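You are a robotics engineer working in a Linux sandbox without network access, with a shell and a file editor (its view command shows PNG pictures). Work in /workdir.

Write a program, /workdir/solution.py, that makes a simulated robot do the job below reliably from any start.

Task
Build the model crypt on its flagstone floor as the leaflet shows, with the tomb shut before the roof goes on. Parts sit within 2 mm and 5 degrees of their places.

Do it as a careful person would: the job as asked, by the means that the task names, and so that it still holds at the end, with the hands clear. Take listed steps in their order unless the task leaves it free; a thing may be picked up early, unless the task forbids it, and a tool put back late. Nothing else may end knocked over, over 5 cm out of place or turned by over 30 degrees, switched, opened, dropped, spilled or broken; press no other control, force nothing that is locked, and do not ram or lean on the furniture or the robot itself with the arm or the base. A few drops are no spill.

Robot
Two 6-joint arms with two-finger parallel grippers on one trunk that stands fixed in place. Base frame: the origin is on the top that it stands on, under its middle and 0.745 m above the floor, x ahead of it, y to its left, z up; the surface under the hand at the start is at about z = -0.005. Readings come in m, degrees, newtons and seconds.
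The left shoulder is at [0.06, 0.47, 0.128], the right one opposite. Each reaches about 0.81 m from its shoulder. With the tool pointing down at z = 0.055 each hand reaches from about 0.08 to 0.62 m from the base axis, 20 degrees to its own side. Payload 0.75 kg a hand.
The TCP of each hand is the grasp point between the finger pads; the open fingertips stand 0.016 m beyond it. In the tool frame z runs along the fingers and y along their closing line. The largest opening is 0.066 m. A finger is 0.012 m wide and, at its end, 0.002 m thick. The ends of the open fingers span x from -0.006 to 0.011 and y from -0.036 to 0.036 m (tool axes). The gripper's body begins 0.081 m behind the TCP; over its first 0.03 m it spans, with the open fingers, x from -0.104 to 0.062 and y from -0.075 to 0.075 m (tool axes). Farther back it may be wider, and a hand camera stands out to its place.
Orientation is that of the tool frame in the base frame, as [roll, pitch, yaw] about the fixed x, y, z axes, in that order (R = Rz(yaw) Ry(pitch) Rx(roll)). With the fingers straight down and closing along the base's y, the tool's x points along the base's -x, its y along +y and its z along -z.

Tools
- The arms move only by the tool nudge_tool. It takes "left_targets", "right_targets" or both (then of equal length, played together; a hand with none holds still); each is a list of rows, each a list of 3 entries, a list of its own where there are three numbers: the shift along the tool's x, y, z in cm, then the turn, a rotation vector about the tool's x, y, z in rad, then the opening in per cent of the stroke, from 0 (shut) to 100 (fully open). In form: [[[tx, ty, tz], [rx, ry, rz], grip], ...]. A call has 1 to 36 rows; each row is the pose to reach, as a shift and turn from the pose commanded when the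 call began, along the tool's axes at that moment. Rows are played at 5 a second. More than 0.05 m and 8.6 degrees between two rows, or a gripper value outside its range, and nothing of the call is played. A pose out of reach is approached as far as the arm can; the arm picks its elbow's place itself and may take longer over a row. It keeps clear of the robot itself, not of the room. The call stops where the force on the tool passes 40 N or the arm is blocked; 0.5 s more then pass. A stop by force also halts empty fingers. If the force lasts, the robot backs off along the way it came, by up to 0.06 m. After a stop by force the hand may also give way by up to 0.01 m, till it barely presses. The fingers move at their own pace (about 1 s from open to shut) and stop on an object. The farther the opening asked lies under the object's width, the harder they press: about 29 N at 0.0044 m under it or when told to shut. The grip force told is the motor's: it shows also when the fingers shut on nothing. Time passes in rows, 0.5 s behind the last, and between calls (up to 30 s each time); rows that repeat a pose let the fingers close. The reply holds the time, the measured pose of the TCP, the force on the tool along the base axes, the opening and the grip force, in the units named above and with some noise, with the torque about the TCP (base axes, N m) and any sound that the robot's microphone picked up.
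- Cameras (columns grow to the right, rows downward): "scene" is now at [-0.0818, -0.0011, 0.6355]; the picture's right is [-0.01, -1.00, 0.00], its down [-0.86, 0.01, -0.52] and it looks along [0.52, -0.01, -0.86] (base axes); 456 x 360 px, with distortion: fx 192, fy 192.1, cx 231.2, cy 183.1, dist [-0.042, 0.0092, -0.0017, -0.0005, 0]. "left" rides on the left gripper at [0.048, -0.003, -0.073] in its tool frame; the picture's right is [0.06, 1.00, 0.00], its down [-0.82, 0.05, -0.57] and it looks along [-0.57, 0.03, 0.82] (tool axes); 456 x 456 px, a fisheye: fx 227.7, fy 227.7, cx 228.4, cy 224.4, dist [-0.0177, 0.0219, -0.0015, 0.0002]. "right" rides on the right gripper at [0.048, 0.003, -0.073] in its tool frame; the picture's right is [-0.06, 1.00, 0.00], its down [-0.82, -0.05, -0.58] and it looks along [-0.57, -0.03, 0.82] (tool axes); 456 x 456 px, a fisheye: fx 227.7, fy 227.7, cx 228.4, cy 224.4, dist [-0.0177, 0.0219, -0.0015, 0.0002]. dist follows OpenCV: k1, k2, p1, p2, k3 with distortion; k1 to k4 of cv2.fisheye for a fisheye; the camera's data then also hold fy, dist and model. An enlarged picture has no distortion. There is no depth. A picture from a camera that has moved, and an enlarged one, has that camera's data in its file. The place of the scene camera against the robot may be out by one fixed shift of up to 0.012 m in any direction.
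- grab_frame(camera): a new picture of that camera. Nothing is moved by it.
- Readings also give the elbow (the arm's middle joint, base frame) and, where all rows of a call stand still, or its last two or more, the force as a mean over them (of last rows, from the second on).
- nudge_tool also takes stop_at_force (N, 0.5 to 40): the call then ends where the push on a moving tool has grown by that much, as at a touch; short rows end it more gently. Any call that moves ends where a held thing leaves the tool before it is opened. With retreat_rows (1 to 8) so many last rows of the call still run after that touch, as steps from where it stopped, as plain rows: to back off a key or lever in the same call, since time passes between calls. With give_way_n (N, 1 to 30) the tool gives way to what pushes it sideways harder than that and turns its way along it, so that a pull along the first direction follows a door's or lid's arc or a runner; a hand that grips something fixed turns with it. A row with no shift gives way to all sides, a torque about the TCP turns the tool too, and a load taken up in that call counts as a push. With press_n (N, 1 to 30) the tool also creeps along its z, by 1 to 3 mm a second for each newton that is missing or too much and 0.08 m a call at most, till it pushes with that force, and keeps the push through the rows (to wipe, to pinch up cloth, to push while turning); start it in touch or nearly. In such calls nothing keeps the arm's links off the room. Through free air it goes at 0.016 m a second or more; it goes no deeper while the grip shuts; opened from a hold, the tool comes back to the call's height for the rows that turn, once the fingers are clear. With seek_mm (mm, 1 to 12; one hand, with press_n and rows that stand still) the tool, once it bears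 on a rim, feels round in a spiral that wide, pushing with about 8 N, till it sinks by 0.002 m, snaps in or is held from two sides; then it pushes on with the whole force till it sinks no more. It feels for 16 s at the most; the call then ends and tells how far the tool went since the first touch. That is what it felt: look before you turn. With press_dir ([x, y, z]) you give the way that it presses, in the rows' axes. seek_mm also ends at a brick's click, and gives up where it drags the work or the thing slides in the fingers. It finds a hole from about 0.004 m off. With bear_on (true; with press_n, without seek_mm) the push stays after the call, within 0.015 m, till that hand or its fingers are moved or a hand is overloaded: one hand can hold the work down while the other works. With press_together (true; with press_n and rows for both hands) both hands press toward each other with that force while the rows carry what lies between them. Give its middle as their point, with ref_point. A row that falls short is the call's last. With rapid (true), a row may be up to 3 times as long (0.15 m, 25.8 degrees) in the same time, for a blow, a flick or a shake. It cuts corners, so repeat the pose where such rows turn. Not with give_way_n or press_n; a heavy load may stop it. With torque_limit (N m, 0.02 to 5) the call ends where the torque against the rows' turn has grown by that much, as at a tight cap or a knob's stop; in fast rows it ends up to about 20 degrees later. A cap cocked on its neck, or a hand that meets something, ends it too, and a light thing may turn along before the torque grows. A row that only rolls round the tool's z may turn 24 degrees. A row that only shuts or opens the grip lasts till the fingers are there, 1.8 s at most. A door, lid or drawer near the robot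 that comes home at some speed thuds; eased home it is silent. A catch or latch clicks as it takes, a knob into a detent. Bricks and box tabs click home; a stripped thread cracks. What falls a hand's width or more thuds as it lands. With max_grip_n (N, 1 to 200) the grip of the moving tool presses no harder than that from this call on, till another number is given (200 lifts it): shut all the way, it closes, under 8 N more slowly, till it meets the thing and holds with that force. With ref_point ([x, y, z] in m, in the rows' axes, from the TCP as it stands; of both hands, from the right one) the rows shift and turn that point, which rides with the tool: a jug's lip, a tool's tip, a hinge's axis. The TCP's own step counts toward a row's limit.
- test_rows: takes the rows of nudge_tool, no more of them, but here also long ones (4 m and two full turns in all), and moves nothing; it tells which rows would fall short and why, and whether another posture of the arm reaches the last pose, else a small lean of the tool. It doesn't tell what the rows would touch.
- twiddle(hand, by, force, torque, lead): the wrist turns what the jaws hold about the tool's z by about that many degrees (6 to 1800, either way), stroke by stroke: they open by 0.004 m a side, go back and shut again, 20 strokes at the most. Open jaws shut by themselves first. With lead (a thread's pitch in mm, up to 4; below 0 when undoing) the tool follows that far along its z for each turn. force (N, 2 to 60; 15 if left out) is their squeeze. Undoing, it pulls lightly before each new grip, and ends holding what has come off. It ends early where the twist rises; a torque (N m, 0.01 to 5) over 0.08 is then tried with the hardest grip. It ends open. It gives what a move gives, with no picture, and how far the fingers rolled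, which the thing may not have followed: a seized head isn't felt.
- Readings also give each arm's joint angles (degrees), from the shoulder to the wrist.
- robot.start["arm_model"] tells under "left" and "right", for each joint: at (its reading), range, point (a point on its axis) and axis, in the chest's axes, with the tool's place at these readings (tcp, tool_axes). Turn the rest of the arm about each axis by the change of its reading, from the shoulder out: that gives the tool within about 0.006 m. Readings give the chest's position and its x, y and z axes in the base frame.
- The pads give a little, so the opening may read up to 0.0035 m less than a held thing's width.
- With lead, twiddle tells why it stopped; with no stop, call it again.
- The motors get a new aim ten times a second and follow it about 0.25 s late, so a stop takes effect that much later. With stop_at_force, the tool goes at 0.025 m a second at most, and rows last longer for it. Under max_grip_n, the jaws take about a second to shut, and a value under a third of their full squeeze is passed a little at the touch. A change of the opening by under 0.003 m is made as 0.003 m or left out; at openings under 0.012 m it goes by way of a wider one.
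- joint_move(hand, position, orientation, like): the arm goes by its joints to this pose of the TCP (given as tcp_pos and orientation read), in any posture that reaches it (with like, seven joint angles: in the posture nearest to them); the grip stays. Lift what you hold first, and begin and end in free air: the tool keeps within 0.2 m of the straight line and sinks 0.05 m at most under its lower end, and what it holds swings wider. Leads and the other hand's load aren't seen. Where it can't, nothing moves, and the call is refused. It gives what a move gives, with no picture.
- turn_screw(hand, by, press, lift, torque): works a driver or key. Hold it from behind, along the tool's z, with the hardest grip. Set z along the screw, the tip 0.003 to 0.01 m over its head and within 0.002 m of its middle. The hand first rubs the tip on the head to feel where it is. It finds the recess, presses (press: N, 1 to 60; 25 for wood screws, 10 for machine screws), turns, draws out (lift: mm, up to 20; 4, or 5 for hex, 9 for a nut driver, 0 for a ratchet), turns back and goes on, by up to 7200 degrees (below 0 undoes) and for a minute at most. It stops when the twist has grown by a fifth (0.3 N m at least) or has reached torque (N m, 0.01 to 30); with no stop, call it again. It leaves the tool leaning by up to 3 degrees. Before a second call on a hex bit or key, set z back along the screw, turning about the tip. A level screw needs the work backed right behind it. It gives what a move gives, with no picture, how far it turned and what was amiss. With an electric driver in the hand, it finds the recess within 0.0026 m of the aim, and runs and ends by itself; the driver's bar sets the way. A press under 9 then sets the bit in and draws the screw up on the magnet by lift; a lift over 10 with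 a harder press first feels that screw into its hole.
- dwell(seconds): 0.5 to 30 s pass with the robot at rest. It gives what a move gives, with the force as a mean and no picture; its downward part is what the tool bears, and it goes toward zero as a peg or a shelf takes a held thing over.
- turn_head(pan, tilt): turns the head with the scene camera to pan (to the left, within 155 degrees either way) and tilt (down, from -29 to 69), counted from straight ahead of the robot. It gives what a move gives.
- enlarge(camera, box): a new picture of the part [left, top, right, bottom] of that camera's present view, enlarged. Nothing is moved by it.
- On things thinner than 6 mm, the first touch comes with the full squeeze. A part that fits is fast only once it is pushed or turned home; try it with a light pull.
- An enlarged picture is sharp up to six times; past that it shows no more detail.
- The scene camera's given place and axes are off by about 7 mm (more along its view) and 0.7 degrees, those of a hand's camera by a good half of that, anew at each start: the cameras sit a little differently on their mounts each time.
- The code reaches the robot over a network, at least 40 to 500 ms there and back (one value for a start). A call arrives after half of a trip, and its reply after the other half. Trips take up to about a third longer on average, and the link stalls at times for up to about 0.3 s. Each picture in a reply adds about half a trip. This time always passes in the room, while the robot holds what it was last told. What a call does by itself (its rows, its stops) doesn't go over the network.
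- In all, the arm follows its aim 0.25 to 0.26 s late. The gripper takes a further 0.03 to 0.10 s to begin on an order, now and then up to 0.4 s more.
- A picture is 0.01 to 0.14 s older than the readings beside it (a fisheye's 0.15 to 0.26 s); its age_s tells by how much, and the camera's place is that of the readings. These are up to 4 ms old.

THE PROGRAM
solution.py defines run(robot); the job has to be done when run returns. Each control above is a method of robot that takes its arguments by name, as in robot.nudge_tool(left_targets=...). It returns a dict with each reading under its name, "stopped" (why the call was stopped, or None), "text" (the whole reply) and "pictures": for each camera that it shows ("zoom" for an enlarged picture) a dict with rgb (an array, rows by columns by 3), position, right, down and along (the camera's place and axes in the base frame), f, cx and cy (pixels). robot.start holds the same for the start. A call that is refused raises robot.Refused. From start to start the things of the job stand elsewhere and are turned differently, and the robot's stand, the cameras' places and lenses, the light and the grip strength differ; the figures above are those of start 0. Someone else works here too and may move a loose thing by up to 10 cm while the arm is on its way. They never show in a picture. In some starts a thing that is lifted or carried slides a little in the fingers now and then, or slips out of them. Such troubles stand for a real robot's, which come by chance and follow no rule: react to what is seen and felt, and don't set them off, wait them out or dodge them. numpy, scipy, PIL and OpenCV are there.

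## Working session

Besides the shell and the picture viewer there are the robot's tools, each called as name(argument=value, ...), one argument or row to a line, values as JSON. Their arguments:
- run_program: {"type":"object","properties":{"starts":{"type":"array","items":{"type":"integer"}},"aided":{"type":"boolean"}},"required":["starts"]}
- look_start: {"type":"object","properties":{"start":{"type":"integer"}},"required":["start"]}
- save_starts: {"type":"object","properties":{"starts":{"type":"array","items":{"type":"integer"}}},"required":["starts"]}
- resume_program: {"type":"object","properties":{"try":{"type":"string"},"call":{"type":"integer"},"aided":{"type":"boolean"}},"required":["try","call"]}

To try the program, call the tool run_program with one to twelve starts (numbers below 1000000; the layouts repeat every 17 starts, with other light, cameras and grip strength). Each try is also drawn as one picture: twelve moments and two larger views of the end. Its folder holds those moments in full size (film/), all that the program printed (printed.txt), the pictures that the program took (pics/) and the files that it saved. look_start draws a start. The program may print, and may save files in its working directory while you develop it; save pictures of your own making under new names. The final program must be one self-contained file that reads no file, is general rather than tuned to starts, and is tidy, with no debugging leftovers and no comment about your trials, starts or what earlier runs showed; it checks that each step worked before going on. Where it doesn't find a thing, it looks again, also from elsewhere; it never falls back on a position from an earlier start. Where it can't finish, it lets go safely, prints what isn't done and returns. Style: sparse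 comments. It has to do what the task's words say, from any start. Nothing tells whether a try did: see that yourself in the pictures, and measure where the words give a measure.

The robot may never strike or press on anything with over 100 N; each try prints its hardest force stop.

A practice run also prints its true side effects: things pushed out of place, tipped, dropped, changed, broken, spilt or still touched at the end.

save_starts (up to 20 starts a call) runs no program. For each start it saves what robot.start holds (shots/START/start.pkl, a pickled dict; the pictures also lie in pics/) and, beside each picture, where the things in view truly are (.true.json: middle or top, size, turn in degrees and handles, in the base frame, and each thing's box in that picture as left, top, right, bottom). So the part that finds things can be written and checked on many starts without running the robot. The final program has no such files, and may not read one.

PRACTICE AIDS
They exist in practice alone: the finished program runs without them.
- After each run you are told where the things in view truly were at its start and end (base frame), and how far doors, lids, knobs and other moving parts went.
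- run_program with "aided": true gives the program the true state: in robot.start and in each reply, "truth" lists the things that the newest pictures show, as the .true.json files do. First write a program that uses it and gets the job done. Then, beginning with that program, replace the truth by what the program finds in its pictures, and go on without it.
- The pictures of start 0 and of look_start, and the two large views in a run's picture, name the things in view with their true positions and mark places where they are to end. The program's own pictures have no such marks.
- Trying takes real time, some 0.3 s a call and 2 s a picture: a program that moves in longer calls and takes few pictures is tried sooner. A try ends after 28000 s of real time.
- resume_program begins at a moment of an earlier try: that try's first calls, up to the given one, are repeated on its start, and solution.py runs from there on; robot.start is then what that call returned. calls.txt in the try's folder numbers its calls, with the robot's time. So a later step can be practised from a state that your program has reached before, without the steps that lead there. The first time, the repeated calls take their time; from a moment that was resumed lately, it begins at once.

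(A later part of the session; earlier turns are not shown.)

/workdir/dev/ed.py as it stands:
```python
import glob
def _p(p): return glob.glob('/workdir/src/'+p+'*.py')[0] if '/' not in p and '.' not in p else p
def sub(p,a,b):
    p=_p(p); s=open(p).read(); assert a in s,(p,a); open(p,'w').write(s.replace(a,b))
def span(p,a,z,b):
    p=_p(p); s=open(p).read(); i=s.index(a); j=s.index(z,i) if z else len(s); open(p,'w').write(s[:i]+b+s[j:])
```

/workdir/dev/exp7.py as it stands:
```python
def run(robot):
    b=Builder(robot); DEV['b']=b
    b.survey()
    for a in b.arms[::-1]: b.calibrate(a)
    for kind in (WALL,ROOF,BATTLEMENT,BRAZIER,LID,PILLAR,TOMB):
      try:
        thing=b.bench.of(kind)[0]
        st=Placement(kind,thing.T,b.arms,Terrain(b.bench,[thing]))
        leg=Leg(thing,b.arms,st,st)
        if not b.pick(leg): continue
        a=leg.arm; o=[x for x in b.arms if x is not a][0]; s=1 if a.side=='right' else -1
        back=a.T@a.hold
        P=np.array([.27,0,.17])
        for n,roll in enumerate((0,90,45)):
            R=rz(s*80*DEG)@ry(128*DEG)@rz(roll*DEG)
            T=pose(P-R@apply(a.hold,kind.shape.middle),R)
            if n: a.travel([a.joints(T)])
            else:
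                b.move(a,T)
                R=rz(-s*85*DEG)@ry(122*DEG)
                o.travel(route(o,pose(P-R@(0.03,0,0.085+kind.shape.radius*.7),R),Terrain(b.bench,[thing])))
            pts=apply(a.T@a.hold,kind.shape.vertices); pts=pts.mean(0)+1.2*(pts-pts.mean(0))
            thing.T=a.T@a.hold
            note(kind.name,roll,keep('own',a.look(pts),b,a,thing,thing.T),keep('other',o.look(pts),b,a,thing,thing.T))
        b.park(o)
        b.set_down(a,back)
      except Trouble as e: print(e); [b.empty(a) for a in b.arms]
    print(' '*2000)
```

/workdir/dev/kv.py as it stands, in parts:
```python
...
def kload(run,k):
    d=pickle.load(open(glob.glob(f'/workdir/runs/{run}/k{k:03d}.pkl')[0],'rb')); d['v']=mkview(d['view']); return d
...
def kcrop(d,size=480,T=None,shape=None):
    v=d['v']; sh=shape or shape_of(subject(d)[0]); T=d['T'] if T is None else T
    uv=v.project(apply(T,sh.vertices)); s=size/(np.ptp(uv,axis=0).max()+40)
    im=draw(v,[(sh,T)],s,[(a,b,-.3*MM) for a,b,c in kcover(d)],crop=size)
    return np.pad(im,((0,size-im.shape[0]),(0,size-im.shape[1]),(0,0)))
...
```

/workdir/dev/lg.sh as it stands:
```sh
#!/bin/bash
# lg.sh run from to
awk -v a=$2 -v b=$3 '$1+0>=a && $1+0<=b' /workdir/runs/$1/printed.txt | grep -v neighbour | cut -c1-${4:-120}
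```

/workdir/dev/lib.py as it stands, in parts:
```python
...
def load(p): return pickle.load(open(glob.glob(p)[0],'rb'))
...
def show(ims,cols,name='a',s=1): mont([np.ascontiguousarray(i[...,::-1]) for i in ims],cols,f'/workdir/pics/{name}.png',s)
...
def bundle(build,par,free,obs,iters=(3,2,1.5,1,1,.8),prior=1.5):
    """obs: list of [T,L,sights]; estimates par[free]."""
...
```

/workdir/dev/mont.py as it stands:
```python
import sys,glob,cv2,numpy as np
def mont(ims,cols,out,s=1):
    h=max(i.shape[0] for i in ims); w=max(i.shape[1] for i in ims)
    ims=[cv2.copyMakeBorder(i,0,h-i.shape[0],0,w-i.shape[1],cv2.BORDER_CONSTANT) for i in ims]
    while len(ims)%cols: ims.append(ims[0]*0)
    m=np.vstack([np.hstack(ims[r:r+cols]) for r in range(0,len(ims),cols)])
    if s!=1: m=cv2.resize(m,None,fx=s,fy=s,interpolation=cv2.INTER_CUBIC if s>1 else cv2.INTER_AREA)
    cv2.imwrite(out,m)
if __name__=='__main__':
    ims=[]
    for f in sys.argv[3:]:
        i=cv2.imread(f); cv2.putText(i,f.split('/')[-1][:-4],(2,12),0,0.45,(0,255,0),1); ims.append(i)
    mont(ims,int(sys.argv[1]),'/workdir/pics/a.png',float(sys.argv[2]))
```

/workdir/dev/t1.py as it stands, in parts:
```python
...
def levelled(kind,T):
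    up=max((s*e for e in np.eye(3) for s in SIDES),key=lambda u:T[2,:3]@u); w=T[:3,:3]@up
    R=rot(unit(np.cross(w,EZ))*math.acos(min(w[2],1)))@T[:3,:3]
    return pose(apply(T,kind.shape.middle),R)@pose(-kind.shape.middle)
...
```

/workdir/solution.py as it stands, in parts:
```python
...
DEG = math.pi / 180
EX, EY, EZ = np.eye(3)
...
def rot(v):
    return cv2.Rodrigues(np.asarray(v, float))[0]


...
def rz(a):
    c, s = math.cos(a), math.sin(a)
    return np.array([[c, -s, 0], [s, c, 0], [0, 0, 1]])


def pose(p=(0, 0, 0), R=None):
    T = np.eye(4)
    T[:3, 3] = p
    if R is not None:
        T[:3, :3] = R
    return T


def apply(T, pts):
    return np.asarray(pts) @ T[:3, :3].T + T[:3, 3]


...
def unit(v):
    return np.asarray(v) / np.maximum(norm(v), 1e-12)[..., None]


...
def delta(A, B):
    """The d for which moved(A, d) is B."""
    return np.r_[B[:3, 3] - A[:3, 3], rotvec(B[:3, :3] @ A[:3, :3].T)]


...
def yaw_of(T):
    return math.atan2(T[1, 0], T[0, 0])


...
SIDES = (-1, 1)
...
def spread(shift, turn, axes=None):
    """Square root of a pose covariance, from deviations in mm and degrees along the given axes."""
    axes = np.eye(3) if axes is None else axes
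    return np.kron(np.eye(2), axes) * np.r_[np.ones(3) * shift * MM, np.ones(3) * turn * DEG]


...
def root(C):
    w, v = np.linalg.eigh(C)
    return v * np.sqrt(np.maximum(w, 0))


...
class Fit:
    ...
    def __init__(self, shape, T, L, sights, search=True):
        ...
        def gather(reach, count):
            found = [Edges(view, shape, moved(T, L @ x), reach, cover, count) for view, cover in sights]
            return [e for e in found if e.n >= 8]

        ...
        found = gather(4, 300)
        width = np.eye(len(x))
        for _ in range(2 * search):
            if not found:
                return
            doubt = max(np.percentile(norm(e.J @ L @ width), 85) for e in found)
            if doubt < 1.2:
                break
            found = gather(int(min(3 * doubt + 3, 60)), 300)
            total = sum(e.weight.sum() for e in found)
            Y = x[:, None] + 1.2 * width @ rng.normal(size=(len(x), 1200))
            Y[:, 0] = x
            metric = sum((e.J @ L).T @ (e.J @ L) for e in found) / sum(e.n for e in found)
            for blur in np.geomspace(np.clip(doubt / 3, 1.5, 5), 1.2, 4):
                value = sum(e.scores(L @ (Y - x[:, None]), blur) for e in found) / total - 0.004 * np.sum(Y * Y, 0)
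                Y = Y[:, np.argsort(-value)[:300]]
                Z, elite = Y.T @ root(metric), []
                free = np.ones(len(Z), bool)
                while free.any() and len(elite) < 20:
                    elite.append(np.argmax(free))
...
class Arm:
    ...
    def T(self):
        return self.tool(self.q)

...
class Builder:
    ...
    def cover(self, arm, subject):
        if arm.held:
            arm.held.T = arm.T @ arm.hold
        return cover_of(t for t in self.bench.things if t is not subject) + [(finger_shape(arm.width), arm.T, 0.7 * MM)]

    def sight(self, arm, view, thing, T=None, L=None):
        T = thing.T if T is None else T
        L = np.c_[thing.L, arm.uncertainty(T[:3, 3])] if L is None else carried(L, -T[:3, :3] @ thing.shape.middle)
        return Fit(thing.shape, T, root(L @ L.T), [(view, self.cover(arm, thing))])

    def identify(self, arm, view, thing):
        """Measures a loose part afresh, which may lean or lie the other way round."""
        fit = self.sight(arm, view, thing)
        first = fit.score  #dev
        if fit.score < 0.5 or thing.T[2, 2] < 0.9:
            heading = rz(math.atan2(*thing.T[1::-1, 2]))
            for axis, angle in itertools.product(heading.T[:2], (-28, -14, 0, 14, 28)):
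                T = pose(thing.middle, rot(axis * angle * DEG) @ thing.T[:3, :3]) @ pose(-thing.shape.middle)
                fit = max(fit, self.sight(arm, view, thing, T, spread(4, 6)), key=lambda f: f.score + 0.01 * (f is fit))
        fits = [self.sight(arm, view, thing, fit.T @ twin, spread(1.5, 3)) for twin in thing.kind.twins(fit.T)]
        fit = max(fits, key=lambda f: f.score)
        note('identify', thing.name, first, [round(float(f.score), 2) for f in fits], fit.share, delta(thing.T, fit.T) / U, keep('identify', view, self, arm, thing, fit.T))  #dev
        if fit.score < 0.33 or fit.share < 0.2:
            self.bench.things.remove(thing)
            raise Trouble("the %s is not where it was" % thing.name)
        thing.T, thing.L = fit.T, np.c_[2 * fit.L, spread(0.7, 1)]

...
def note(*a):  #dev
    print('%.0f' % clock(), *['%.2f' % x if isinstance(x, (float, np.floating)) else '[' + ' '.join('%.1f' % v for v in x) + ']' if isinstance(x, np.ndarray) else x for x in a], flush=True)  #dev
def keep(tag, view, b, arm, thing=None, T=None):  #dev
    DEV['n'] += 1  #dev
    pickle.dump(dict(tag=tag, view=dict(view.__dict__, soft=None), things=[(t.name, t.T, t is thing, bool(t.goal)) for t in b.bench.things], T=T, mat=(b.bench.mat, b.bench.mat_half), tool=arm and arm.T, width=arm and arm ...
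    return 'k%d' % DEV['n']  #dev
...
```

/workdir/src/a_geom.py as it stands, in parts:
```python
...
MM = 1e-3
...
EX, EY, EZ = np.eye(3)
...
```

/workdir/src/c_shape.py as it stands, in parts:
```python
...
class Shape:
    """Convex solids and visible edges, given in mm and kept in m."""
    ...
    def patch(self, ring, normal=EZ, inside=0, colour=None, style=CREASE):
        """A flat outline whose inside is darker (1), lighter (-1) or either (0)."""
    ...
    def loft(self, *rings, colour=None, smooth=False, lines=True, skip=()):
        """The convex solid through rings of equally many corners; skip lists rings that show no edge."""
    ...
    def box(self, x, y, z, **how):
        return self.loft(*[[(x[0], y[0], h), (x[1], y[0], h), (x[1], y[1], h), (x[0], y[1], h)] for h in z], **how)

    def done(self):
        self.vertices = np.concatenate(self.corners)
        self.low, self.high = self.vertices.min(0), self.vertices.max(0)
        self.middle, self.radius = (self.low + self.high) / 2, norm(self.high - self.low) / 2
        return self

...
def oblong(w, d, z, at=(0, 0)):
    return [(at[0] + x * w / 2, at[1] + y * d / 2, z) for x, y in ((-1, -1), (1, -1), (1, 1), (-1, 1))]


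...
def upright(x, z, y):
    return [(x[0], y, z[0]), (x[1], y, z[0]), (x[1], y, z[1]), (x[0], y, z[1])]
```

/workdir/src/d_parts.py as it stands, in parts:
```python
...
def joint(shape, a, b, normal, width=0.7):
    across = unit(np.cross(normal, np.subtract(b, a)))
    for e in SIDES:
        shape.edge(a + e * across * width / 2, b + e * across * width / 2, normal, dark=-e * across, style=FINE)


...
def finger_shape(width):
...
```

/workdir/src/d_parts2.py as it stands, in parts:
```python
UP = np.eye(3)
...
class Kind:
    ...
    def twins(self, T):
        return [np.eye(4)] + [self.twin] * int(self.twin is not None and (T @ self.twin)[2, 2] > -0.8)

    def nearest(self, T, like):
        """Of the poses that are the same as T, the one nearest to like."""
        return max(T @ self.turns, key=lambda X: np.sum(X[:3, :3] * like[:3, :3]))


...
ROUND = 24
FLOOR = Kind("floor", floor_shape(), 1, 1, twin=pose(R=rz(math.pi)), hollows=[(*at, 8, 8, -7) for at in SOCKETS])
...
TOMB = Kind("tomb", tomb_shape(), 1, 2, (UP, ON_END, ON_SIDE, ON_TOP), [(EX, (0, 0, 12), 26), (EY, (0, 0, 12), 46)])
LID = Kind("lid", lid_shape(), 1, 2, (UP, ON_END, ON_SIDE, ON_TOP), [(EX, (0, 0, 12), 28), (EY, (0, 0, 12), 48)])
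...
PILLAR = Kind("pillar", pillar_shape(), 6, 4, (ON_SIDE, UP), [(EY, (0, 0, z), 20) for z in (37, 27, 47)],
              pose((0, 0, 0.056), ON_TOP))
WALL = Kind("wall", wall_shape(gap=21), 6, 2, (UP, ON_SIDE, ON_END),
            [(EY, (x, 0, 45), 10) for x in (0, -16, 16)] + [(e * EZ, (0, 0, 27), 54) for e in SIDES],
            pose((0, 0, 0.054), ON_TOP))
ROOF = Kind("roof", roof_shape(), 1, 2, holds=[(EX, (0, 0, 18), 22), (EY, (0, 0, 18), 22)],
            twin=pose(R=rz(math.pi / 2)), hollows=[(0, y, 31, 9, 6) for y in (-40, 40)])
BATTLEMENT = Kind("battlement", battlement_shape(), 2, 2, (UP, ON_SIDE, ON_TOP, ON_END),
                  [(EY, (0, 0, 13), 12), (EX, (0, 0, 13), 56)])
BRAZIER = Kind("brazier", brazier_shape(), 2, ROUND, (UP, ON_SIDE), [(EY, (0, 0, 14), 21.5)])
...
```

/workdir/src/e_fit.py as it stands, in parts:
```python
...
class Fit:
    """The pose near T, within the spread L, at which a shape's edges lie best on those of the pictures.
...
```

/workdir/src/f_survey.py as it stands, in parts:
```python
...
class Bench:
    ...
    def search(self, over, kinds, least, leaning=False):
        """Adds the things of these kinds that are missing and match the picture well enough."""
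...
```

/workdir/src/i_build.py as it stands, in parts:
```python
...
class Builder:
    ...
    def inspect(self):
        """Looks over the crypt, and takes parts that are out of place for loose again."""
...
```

```bash
cd /workdir/dev && python3 - <<'E'
from ed import *
sub('/workdir/src/d_parts2.py','''    def nearest(self, T, like):''','''    def levelled(self, T):
        """T turned about the thing's middle until it stands or lies flat."""
        ups = [e * axis for axis in UP for e in SIDES] + [unit(T[2, :3] * (1, 1, 0))] * (self.fold == ROUND)
        up = T[:3, :3] @ max(ups, key=lambda u: T[2, :3] @ u)
        return self.turned(T, unit(np.cross(up, EZ)) * math.acos(min(up[2], 1)))

    def turned(self, T, turn):
        return pose(apply(T, self.shape.middle), rot(turn) @ T[:3, :3]) @ pose(-self.shape.middle)

    def nearest(self, T, like):''')
sub('i_build','root(L @ L.T), [(view, self.cover(arm, thing))])','root(L @ L.T), [(view, self.cover(arm, thing))], even=thing.kind is not FLOOR)')
span('i_build','        fit = self.sight(arm, view, thing)\n        first','        if fit.score < 0.33','''        kind, flat = thing.kind, spread((3.5, 3.5, 1.5), (0.3, 0.3, 3))
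        fit = self.sight(arm, view, thing, kind.levelled(thing.T), flat)
        fits = [fit] + [self.sight(arm, view, thing, kind.levelled(fit.T) @ twin, flat) for twin in kind.twins(fit.T)]
        fit = max(fits, key=lambda f: f.score)
        first = [round(float(f.score), 2) for f in fits]  #dev
        starts = [fit.T, thing.T]
        if fit.score < 0.48 or np.abs(thing.T[2, :3]).max() < 0.99:
            axes = rz(math.atan2(*thing.T[1::-1, 2]) if abs(thing.T[2, 2]) < 0.99 else yaw_of(thing.T)).T[:2]
            starts += [kind.turned(thing.T, axis * angle * DEG) for axis in axes for angle in (-28, -14, 14, 28)]
        leaning = max((self.sight(arm, view, thing, T, spread(4, 6)) for T in starts), key=lambda f: f.score)
        if leaning.score > fit.score + 0.06:
            fits = [self.sight(arm, view, thing, leaning.T @ twin, spread(1.5, 3)) for twin in kind.twins(leaning.T)]
            fit = max([leaning] + fits, key=lambda f: f.score)
        note('identify', thing.name, first, leaning.score, fit.share, delta(thing.T, fit.T) / U, keep('identify', view, self, arm, thing, fit.T))  #dev
''')
sub('i_build','np.c_[2 * fit.L, spread(0.7, 1)]','np.c_[fit.L, spread(0.7, (0.2, 0.2, 0.7))]')
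sub('i_build','''[(view, self.cover(arm, thing))])
                for size''','''[(view, self.cover(arm, thing))], even=True)
                for size''')
sub('e_fit','''            found = gather(int(min(3 * doubt + 3, 60)), 300)
''','''            found = gather(int(min(3 * doubt + 3, 60)), 300)
            if not found:
                return
''')
sub('/workdir/dev/exp7.py','(WALL,ROOF,BATTLEMENT,BRAZIER,LID,PILLAR,TOMB)','(WALL,BATTLEMENT,BRAZIER)')
E
cd .. && cat src/*.py dev/exp7.py > solution.py && python3 -c "import solution"
```

```text
(no output)
```

run_program(
  starts=[102],
)

```text
start 102: the program ran to its end; ended at 237 s after 128 calls; force stops 0; side effects: none; picture: runs/017_start102/film.png
truly, at the start (base frame, m): crypt floor middle [0.428, 0.026, 0.008], turned 89.0 degrees; crypt pillar middle [0.286, 0.022, 0.036], turned 66.0 degrees; crypt pillar middle [0.143, 0.215, 0.001], turned -32.0 degrees; crypt pillar middle [0.24, -0.036, 0.036], turned -88.0 degrees; crypt pillar middle [0.282, 0.321, 0.043], turned -88.0 degrees; crypt pillar middle [0.24, 0.136, 0.01], turned 36.0 degrees; crypt pillar middle [0.184, 0.104, 0.027], turned 97.0 degrees; plain wall middle [0.467, 0.255, 0.033], turned -88.0 degrees; window wall middle [0.351, -0.179, 0.033], turned -88.0 degrees; window wall middle [0.418, 0.254, 0.033], turned -88.0 degrees; plain wall middle [0.301, -0.18, 0.033], turned -88.0 degrees; barred wall middle [0.368, 0.252, 0.033], turned -88.0 degrees; door wall middle [0.251, -0.182, 0.033], turned -88.0 degrees; stone tomb middle [0.323, 0.386, 0.01], turned -88.0 degrees; tomb lid middle [0.47, 0.43, 0.01], turned -170.0 degrees; stone well middle [0.099, 0.324, 0.002], turned 124.0 degrees
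truly, at the end (base frame, m): crypt floor middle [0.428, 0.026, 0.008], turned 89.0 degrees; crypt pillar middle [0.286, 0.022, 0.036], turned 66.0 degrees; crypt pillar middle [0.143, 0.215, 0.001], turned -32.0 degrees; crypt pillar middle [0.24, -0.036, 0.036], turned -88.0 degrees; crypt pillar middle [0.282, 0.321, 0.043], turned -88.0 degrees; crypt pillar middle [0.24, 0.136, 0.01], turned 36.0 degrees; crypt pillar middle [0.184, 0.104, 0.027], turned 97.0 degrees; plain wall middle [0.467, 0.255, 0.033], turned -88.0 degrees; window wall middle [0.331, -0.179, 0.024], turned -88.0 degrees; window wall middle [0.418, 0.254, 0.033], turned -88.0 degrees; plain wall middle [0.297, -0.18, 0.034], turned -88.0 degrees; barred wall middle [0.368, 0.252, 0.033], turned -88.0 degrees; door wall middle [0.251, -0.182, 0.033], turned -88.0 degrees; stone tomb middle [0.323, 0.386, 0.01], turned -88.0 degrees; tomb lid middle [0.47, 0.43, 0.01], turned -170.0 degrees; stone well middle [0.099, 0.324, 0.002], turned 124.0 degrees
-0.1]
191   lower -2.50 [-1.0 -0.3 -0.4 0.1 0.2 -0.0]
199 identify brazier [0.63, 0.63] 0.63 1.00 [0.0 -0.9 0.7 -0.1 -0.4 -0.2] k18
203   down 0 0.57 [0.0 -0.2 -0.5 -0.4 -0.4 0.6] [0.4 -0.2 -0.8 -0.3 -0.2 0.0]
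205   grip 20.90 [-0.0 0.5 -0.3 0.3 0.1 -0.6]
213 brazier 0 k19 k20
218 brazier 90 k21 k22
221 brazier 45 k23 k24
230   hold [0.67, 0.67] 0.97 [-0.0 0.0 -0.9 0.1 0.1 0.0] [0.1 0.1 0.2 0.2 0.2 1.1] k25
231   settle [0.5 0.2 -0.5 -0.1 -0.2 -0.0]
233   lower -2.50 [0.5 0.4 0.7 0.1 -0.2 0.1]
```

```bash
cd /workdir/dev && ./lg.sh 017_start102 100 190 | grep -v 'settle'; rm -f ../pics/a.png; python3 kv.py 017_start102 1.1 3 -4 -6 -8 -12 -14 -20
```

```text
102 cal left 0.61 [0.5 0.1 -0.1 0.1 0.1 0.0]
102 tips 0.77 [-1.9 -0.5 -1.0] [7.7 2.6 3.9 -0.1 0.0 -0.1 0.4 -0.3 0.2 -2.2 1.2 -0.3 -0.5 0.4 2.5 0.2 0.1 -0.0]
112 identify window wall [0.49, 0.49] 0.49 0.96 [-4.5 1.3 -2.5 1.9 5.5 1.5] k2
115   down 0 0.50 [0.0 -0.5 0.2 -0.1 0.2 -0.2] [1.7 -0.1 0.6 0.1 -0.1 0.1]
117   grip 9.00 [0.4 1.6 0.4 -0.2 0.2 0.3]
125 wall 0 k3 k4
130 wall 90 k5 k6
133 wall 45 k7 k8
142   hold [0.58, 0.51] 0.88 [0.0 0.4 -0.8 -0.5 0.2 0.3] [0.1 0.1 0.2 0.1 0.1 0.1] k9
148   lower 3.56 [1.7 0.3 9.5 0.6 -0.6 -0.1]
156 identify battlement [0.69, 0.69] 0.71 1.00 [1.6 -0.7 -0.0 -0.3 -4.7 0.9] k10
159   down 0 0.56 [0.0 -0.1 -0.3 -0.4 0.1 0.0] [-0.8 -0.5 -2.3 -0.2 0.2 0.2]
162   grip 11.20 [0.7 -0.1 0.8 0.1 0.4 -0.2]
171 battlement 0 k11 k12
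176 battlement 90 k13 k14
179 battlement 45 k15 k16
188   hold [0.55, 0.55] 0.95 [1.2 -0.0 1.2 0.1 0.8 0.2] [0.2 0.2 0.2 0.4 0.5 0.1] k17
```

View /workdir/pics/a.png

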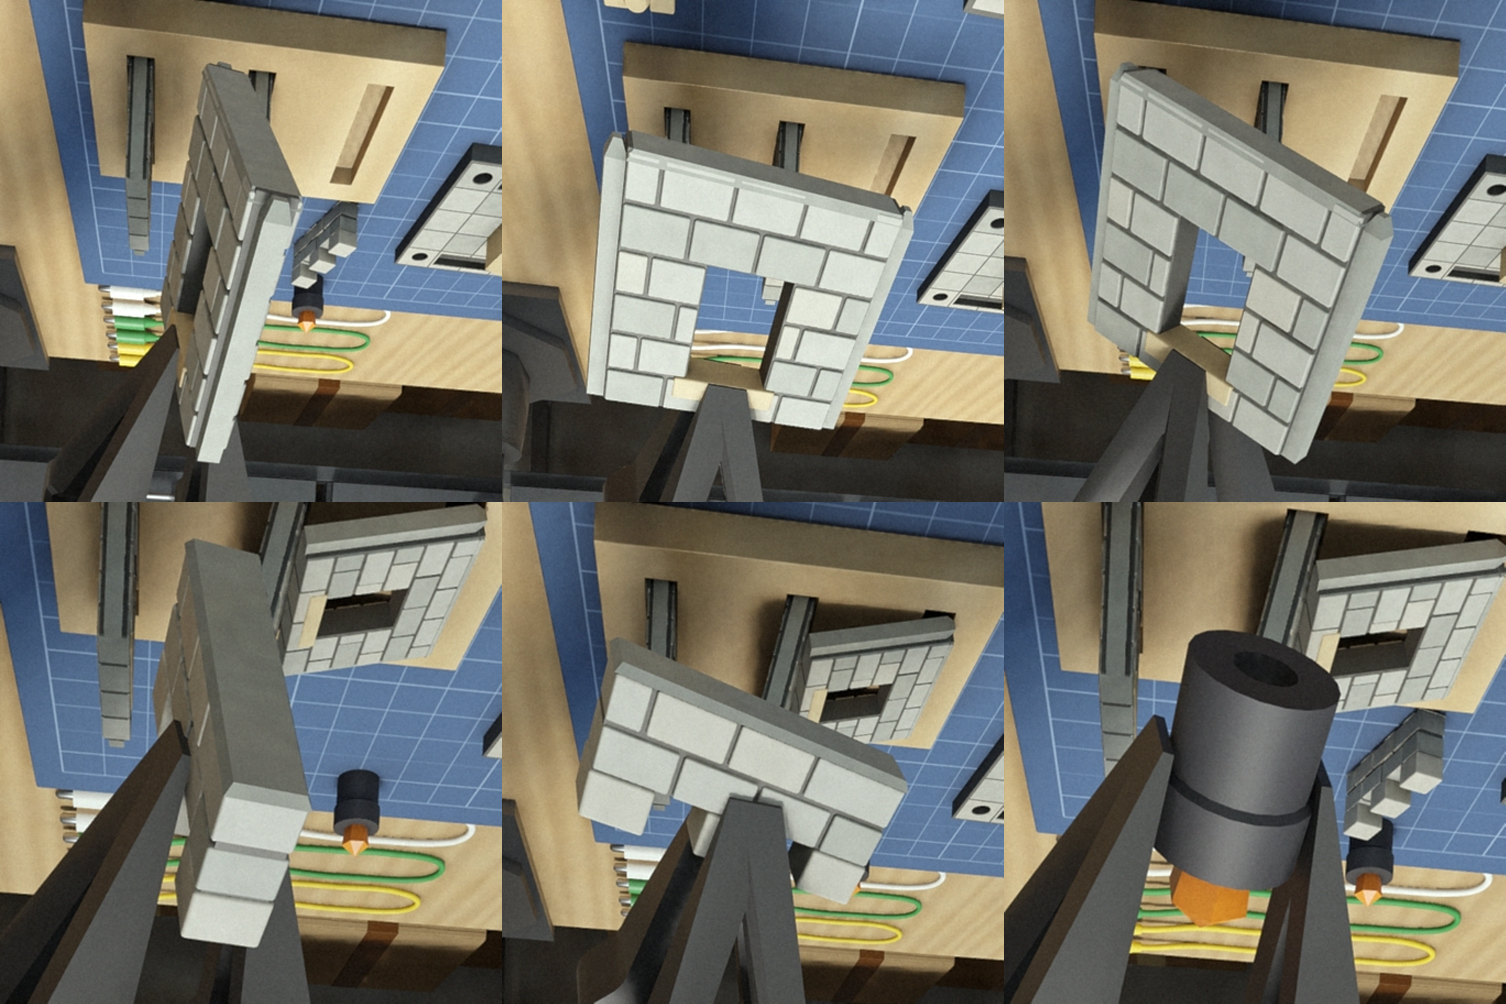

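```bash
cd /workdir/dev && cat > t1.py <<'E'
from kv import *
def wall(tx=33.5,ty=2.5,ch=2.5,cd=1.2,bx=29.3,by=4.9,h=54,jx=14.8,jw=.7,bz=2,opening=(10,18),gap=0):
    s = Shape().loft(oblong(2*bx-2*cd,2*by-2*cd,0),oblong(2*bx,2*by,bz),oblong(2*bx,2*by,h), colour="stone")
    for e in SIDES:
        s.loft(oblong(tx-cd-28, 2*(ty-cd), 0, (e * (tx-cd+28)/2, 0)), *[oblong(tx-28, 2*ty, z, (e * (tx+28)/2, 0)) for z in (ch, h)], colour="stone")
        half, sill = opening
        s.patch(upright((-half, half), (sill, 45), e * by), e * EY, colour="any")
        s.patch(upright((-half - 3, half + 3), (45, 50), e * (by+.1)), e * EY, colour="sand")
        for z, x in itertools.product((9, 18, 27, 36, 45), SIDES):
            start = opening[0] + 3 if opening and z >= opening[1] else gap
            joint(s, (x * start, e * by, z), (x * bx, e * by, z), e * EY,jw)
    for x in (-jx, 0, jx):
        joint(s, (x, -by, h), (x, by, h), EZ,jw)
    return s.done()
def batt(x=28,y=6,ch=2.5,cd=1.2,h1=16,h2=24,mx=22,mw=6):
    s = Shape().loft(oblong(2*(x-cd), 2*(y-cd), 0), oblong(2*x, 2*y, ch), oblong(2*x, 2*y, h1), colour="stone")
    for c in (-mx, 0, mx):
        s.box((c - mw, c + mw), (-y, y), (h1, h2), colour="stone")
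    return s.done()
import inspect
ims=[]
for fn,ks,fixed in ((wall,(4,6,8,3),('h','opening','gap')),(batt,(12,14,16,11),('x',))):
    par={k:v.default for k,v in inspect.signature(fn).parameters.items()}
    D=[kload('017_start102',k) for k in ks]; obs=[]
    for d in D:
        S=[(d['v'],[(finger_shape(d['width']),d['tool'],3*MM)])]
        f=Fit(fn(),d['T'],spread(3,2),S); f=Fit(fn(),f.T,spread(1,1),S); obs.append([f.T,spread(2,2),S]); print('%.2f'%f.score,end=' ')
    sh=bundle(fn,par,[k for k in par if k not in fixed],obs)
    ims+=[kcrop(d,500,o[0],sh) for d,o in zip(D[:3],obs)]
show(ims,3)
E
rm -f ../pics/a.png; python3 t1.py
```

```text
0.45 0.59 0.51 0.48 tx=32.87(0.05) ty=2.68(0.03) ch=3.27(1.03) cd=0.30(0.04) bx=28.62(0.05) by=4.65(0.03) jx=14.74(0.07) jw=1.11(0.03) bz=1.19(0.63)
0.44 0.56 0.53 0.60 y=5.87(0.03) ch=0.90(0.07) cd=0.64(0.03) h1=16.77(0.04) h2=25.27(0.07) mx=22.44(0.04) mw=5.94(0.02)
```

View /workdir/pics/a.png

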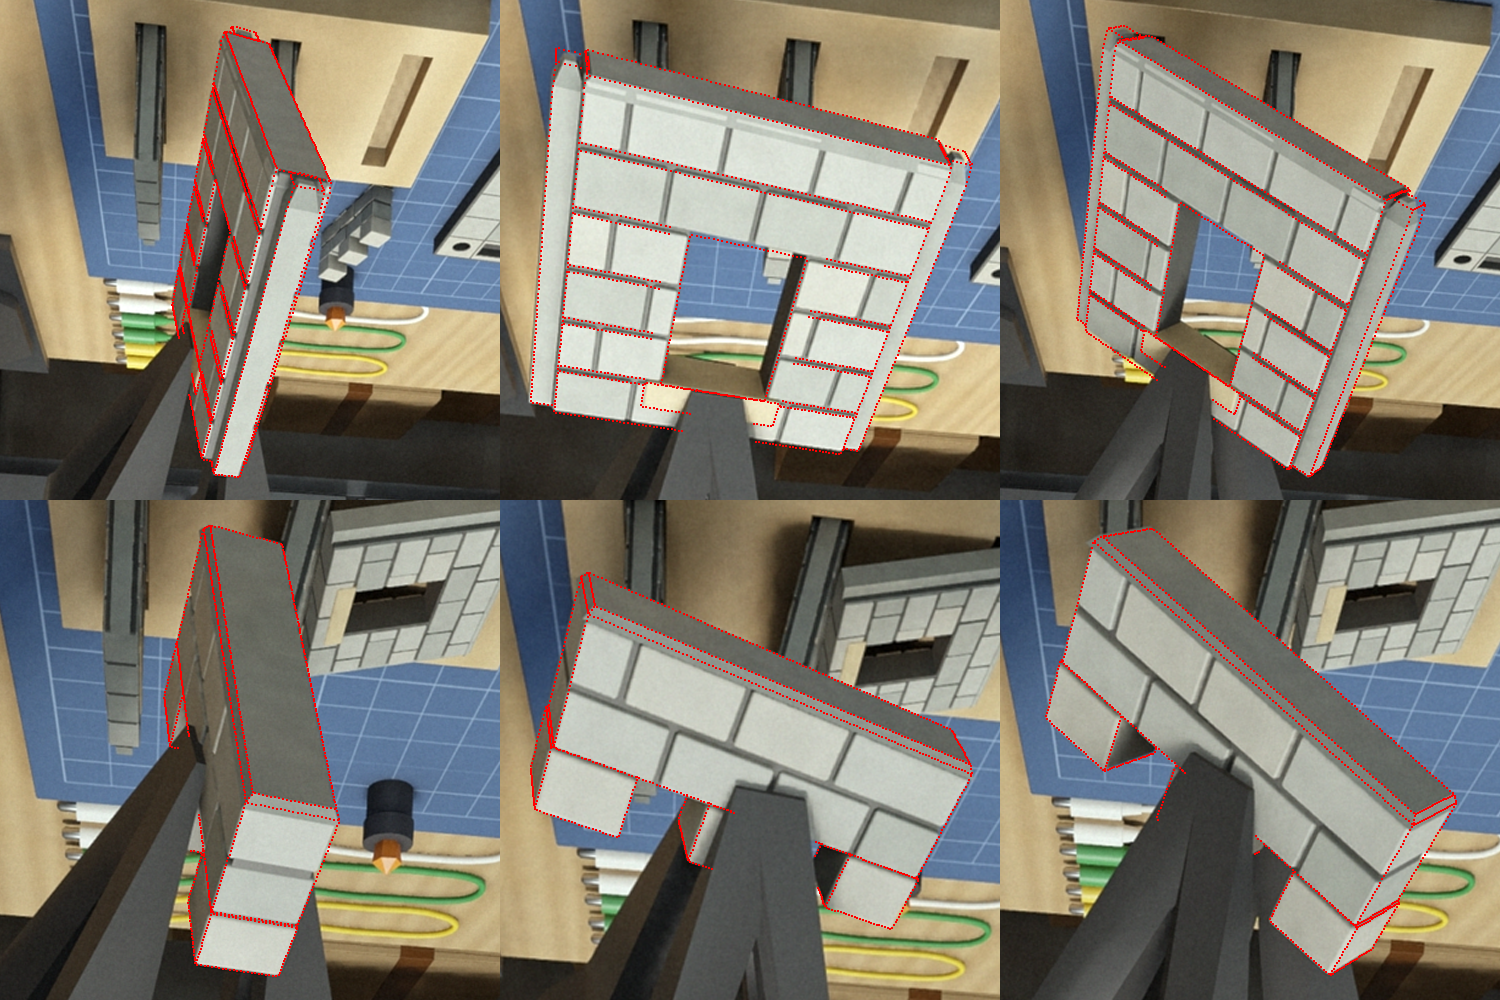

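```bash
cd /workdir/dev && ./lg.sh 015_start103 900 960 | grep -v 'settle'; ./lg.sh 015_start103 575 590;  ./lg.sh 015_start102 960 1075 | grep -v settle
```

```text
900   lower 48.52 [2.9 -1.2 54.2 -0.4 -0.9 0.0]
900   hold [0.59, 0.6] 0.97 [0.1 0.3 0.1 -0.5 0.9 -0.3] [0.8 0.5 0.6 0.4 0.8 0.7] k69
900   floor 0.44 0.34 [-0.2 -0.2 -0.1 -0.1 0.0 -0.1]
904   lower 52.26 [2.6 -0.6 54.5 -0.2 -0.5 0.1]
906   lower 48.53 [3.2 -1.2 54.4 -0.7 -0.8 0.4]
909   lower 52.68 [1.0 -1.4 54.3 -0.2 -0.4 -0.2]
911   lower 48.31 [2.5 -1.4 53.2 -0.5 -0.5 -0.2]
911   hold [0.55, 0.56] 0.97 [1.5 0.3 -1.0 0.0 2.6 0.4] [0.8 0.5 0.6 0.4 0.8 0.7] k70
911   floor 0.45 0.34 [0.3 -0.1 0.0 -0.1 0.1 0.0]
916   lower 51.42 [3.3 0.4 54.7 -0.2 -0.7 0.1]
918   lower 48.66 [2.8 -0.5 54.0 -0.6 -0.7 0.2]
921   lower 50.90 [2.5 -0.6 54.2 -0.1 -0.8 -0.3]
923   lower 48.17 [3.6 -0.3 53.3 -0.5 -0.8 0.1]
923   hold [0.61, 0.61] 0.97 [0.3 0.7 -1.5 -0.6 1.1 0.1] [0.9 0.5 0.5 0.4 0.8 0.7] k71
923   floor 0.43 0.31 [-0.2 -0.2 0.1 -0.1 0.1 0.1]
926   lower 52.31 [1.8 -0.1 54.6 -0.3 -0.5 -0.0]
928   lower 48.61 [2.5 -0.7 54.0 -0.5 -0.8 0.0]
931   lower 53.80 [0.6 -0.2 55.3 -0.2 -0.3 0.1]
933   lower 49.32 [2.7 -0.5 54.8 -0.3 -0.8 -0.1]
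943   lower 6.88 [1.3 -0.2 5.4 0.1 -0.6 -0.3]
945   lower -0.62 [0.9 -0.5 -0.9 0.2 -0.2 0.1]
946   lower -2.62 [0.8 -0.5 -1.0 -0.3 -0.4 -0.2]
947   lower -4.62 [0.7 -1.3 -1.3 -0.5 0.1 0.3]
959 recheck floor 0.54 [0.1 0.7 0.5 0.1 -0.2 -0.1]
959 recheck floor 0.54 [0.1 0.7 0.5 0.1 -0.1 -0.1]
959 recheck floor 0.54 [0.2 0.7 0.5 0.1 -0.1 -0.1]
959 recheck floor 0.54 [0.1 0.6 0.5 0.1 -0.2 -0.1]
959 recheck floor 0.54 [0.1 0.6 0.5 0.1 -0.1 -0.1]
959 recheck floor 0.54 [0.1 0.7 0.5 0.1 -0.2 -0.1]
959 recheck floor 0.54 [0.1 0.6 0.5 0.1 -0.1 -0.1]
959 recheck floor 0.54 [0.1 0.6 0.5 0.1 -0.1 -0.2]
959 recheck floor 0.54 [0.1 0.6 0.5 0.1 -0.1 -0.1]
959 recheck floor 0.54 [0.1 0.6 0.5 0.1 -0.1 -0.1]
959 recheck floor 0.54 [0.1 0.6 0.5 0.1 -0.1 -0.1]
575   lower 37.40 [1.1 -0.1 36.6 0.1 -0.2 0.0]
577   lower 26.64 [1.5 0.1 25.6 0.4 -0.0 0.0]
579   lower 15.59 [0.5 -0.3 14.0 0.1 -0.1 0.0]
581   lower 4.01 [0.2 -0.3 3.6 0.0 -0.1 -0.2]
583   lower -2.50 [-0.3 0.5 -2.0 0.2 -0.1 -0.4]
584   lower -4.50 [-0.2 0.1 -2.0 0.1 -0.1 -0.2]
584 INSERTED window wall 1
588   floor 0.71 0.16 [0.1 -0.0 1.1 -0.1 0.0 -0.0]
588   seated window wall 0.53 0.57 0.94 [0.3 2.5 2.4] [-0.0 -1.3 -2.4 -2.3 -0.4 0.0]
588 REDO window wall [0.3 2.5 2.4]
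588 LEG left window wall to [-80.0 0.0 0.0] 1.68 [32.3 30.0]
960   floor 0.63 0.40 [0.2 0.4 0.1 0.1 -0.0 -0.0]
960   seated window wall 0.41 0.44 0.63 [1.3 0.1 1.1] [-1.3 -1.9 -0.5 -1.4 0.4 -0.8]
960   seated window wall 0.38 0.40 0.77 [0.2 0.1 0.8] [0.4 1.3 -1.0 1.9 -0.6 0.9]
960   seated plain wall 0.36 0.36 0.59 [0.5 0.1 0.6] [0.3 1.0 -0.4 0.6 -0.7 0.3]
960   seated door wall 0.43 0.45 0.72 [0.8 0.0 0.8] [0.3 2.2 -0.0 1.3 -0.7 1.5]
960   seated well 0.64 0.66 0.91 [0.3 0.0 0.1] [-0.3 0.4 0.4 0.1 1.0 2.0]
960   seated pillar 0.44 0.44 0.69 [0.3 0.0 0.4] [0.8 -0.2 -0.0 -0.4 -0.7 0.0]
960   seated lid 0.55 0.58 0.87 [1.2 0.1 0.4] [0.4 -1.1 1.0 -1.7 -0.5 0.4]
960   seated pillar 0.55 0.55 0.60 [0.6 0.0 1.3] [-0.9 -0.7 -0.8 -0.9 1.0 -0.6]
960   seated tomb 0.33 0.00 0.14 [0.1 0.0 0.0] [0.4 -0.5 -0.4 0.0 0.0 -0.0]
960   seated pillar 0.42 0.42 0.39 [0.7 0.0 1.4] [-0.3 0.6 -0.7 -0.0 -0.7 1.9]
960   seated pillar 0.50 0.50 0.69 [0.3 0.0 0.8] [0.3 -0.1 -0.6 -0.2 -0.3 -0.9]
960   seated pillar 0.41 0.44 0.96 [0.5 0.1 0.2] [-0.1 0.4 -2.3 0.5 0.4 0.2]
960   seated plain wall 0.54 0.56 0.49 [0.6 0.1 0.7] [-0.1 0.9 -1.3 0.9 0.2 0.8]
960   seated pillar 0.41 0.41 0.52 [0.8 0.0 1.7] [-1.6 -0.3 0.3 -0.3 0.9 1.3]
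960   seated barred wall 0.44 0.47 0.64 [0.3 0.0 1.2] [0.1 0.5 -0.0 0.1 -0.1 -1.5]
960 LEG right roof to [-40.0 0.0 56.0] 0.40 [30.1 30.0]
970 identify roof 0.60 [0.6, 0.5] 1.00 [1.0 0.1 -2.0 -0.1 -0.3 -0.0] k71
973   down 0 0.66 [0.2 0.4 0.7 0.1 0.1 0.1] [0.3 -0.1 1.5 -0.0 0.0 0.1]
975   grip 21.20 [0.0 0.0 0.9 -0.1 -0.1 0.0]
982   hold [0.54, 0.54] 0.69 [-0.3 -0.1 -0.1 -0.0 -0.4 0.1] [0.1 0.1 0.2 0.3 0.3 0.2] k72
982   floor 0.67 0.20 [0.3 0.1 -0.8 -0.1 -0.1 0.1]
987   lower 1.10 [0.1 -0.8 5.8 -0.1 -0.1 -0.2]
993   lower -0.08 [1.2 -0.1 5.5 0.2 -0.5 -0.3]
993   hold [0.57, 0.56] 0.68 [-0.3 -0.2 0.1 0.4 -1.0 -0.0] [0.1 0.1 0.2 0.3 0.3 0.2] k73
993   floor 0.71 0.18 [0.4 0.1 0.6 0.1 0.1 -0.0]
999   lower 2.21 [-0.1 0.0 0.7 -0.3 0.1 -0.3]
1000   lower -2.50 [-0.5 -0.0 -0.4 0.2 0.0 -0.1]
1000 INSERTED roof 3
1005   floor 0.60 0.23 [0.0 0.3 -0.0 -0.1 0.2 -0.0]
1005   seated roof 0.53 0.53 0.99 [0.7 0.3 0.5] [-0.4 -0.3 -0.8 0.1 -0.5 -0.0]
1005 LEG right battlement to [-40.0 -40.0 62.0] 0.88 [35.5 39.8]
1010 identify battlement 0.55 [0.55] 1.00 [2.5 1.1 0.1 0.0 -3.6 0.7] k75
1012   down 0 0.51 [0.0 -0.5 -0.1 -1.1 -1.1 -0.8] [2.2 0.9 1.4 -0.0 -0.2 0.1]
1015   grip 55.40 [2.7 -1.6 -0.2 1.1 -1.1 -0.2]
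1020   hold [0.55, 0.56] 0.97 [0.6 -0.2 -0.8 1.5 1.3 0.0] [0.2 0.1 0.1 0.3 0.4 0.4] k76
1020   floor 0.00 0.00 [0.0 0.0 0.0 0.0 0.0 0.0]
1024   lower 1.50 [1.7 1.6 4.4 0.2 -0.9 0.1]
1026   lower -1.64 [1.8 1.7 4.4 0.2 -1.1 0.6]
1030   lower 0.62 [1.5 0.5 4.5 0.1 -0.7 0.1]
1032   lower -1.46 [1.8 0.5 4.5 0.2 -1.1 0.5]
1032   hold [0.46, 0.46] 0.96 [-0.5 -0.2 0.8 0.1 -0.1 -0.1] [0.3 0.1 0.2 0.3 0.5 0.6] k77
1032   floor 0.00 0.00 [0.0 0.0 0.0 0.0 0.0 0.0]
1035   lower -1.08 [0.5 0.1 -0.4 -0.1 -0.5 0.4]
1036   lower -3.08 [0.5 -0.1 -0.3 0.1 -0.4 0.0]
1036 INSERTED battlement 3
1042   floor 0.52 0.01 [4.8 -0.5 2.0 0.3 -0.3 -0.5]
1042   seated battlement 0.33 0.58 0.75 [4.2 2.3 1.5] [-4.4 0.7 -2.2 -0.4 1.5 0.0]
1042 REDO battlement [4.2 2.3 1.5]
1042 LEG right battlement to [-40.0 -40.0 62.0] 1.61 [38.6 40.1]
1043 identify battlement 0.55 [0.55] 0.75 [0.2 -0.2 -0.3 0.1 -0.4 0.1] k79
1046   down 0 0.53 [1.0 0.1 0.6 -0.0 -1.8 0.3] [-0.0 -0.0 0.4 0.1 -0.1 0.2]
1048   grip 55.10 [-0.6 0.1 0.2 0.0 -1.7 -0.1]
1049   hold [0.58, 0.57] 0.93 [0.0 0.1 -3.0 -0.0 1.5 0.2] [0.2 0.1 0.1 0.2 0.4 0.4] k80
1049   floor 0.00 0.00 [0.0 0.0 0.0 0.0 0.0 0.0]
1053   lower 0.01 [0.2 0.8 2.8 0.1 -0.2 0.3]
1054   lower -2.50 [1.3 1.1 2.7 0.2 -0.7 0.3]
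1059   lower -2.31 [0.6 0.2 2.6 0.1 -0.6 0.3]
1059   hold [0.54, 0.55] 0.79 [-0.2 -0.1 0.3 -0.1 -0.0 -0.1] [0.3 0.1 0.1 0.3 0.5 0.5] k81
1059   floor 0.00 0.00 [0.0 0.0 0.0 0.0 0.0 0.0]
1063   lower 1.83 [0.2 0.2 2.6 -0.0 -0.1 0.3]
1064   lower -2.50 [1.3 0.4 2.5 0.0 -0.5 0.4]
1067   lower 0.82 [0.9 -0.5 2.5 -0.1 -0.4 0.0]
1068   lower -2.50 [1.3 -0.0 2.6 0.2 -0.6 -0.1]
1068   hold [0.53, 0.52] 0.87 [-0.2 -0.0 0.3 0.1 -0.5 0.1] [0.3 0.1 0.1 0.3 0.4 0.5] k82
1068   floor 0.00 0.00 [0.0 0.0 0.0 0.0 0.0 0.0]
1074   lower 0.79 [0.0 -1.1 2.5 -0.1 -0.2 0.1]
1075   lower -2.50 [1.1 0.5 3.0 0.3 -0.6 0.3]
```

```bash
cd /workdir/dev && cat > t1.py <<'E'
from lib import *
import re
rows=[]
for run in ('014_start103','014_start102','015_start102','015_start103'):
    prev=None;seq=[]
    for l in open(f'../runs/{run}/printed.txt'):
        if 'LEG' in l: seq=[]; rows.append(seq)
        if ' settle' in l: seq.append(np.array(re.search(r'\[(.*)\]',l).group(1).split(),float))
for k in range(5):
    a=np.array([s[k] for s in rows if len(s)>k]); print(k,len(a),a.mean(0),np.sqrt((a**2).mean(0)))
def moves(run):
    f=open(f'../runs/{run}/moves.pkl','rb'); out=[]
    try:
        while 1: out.append(pickle.load(f))
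    except EOFError: return out
M=moves('016_start102')+moves('017_start102')
import collections
G=collections.defaultdict(list)
for m in M: G[tuple(m['by'])].append(m)
for k,v in G.items():
    if k[0]=='grip': print(k,len(v),np.array([(m['q']-m['q0'])/DEG for m in v]).std(0))
E
python3 t1.py
```

```text
0 74 [-0.25  0.02  0.27  0.02  0.01 -0.04] [1.07 0.89 6.32 0.21 0.32 0.41]
1 53 [-0.31  0.14  0.    0.04  0.02 -0.03] [1.   0.93 7.69 0.25 0.34 0.51]
2 40 [-0.45  0.22  0.21  0.05  0.05 -0.05] [0.96 0.86 8.78 0.24 0.4  0.57]
3 23 [-0.53 -0.01 -1.22  0.05  0.18  0.02] [1.1  0.8  2.1  0.25 0.3  0.19]
4 20 [-0.39  0.19 -1.38  0.04  0.1   0.02] [1.04 0.96 2.6  0.27 0.35 0.26]
('grip', 'pick', 'run') 7 [0.04 0.06 0.11 0.18 0.13 0.19]
('grip', 'release', 'set_down') 6 [0.02 0.02 0.01 0.14 0.12 0.07]
```

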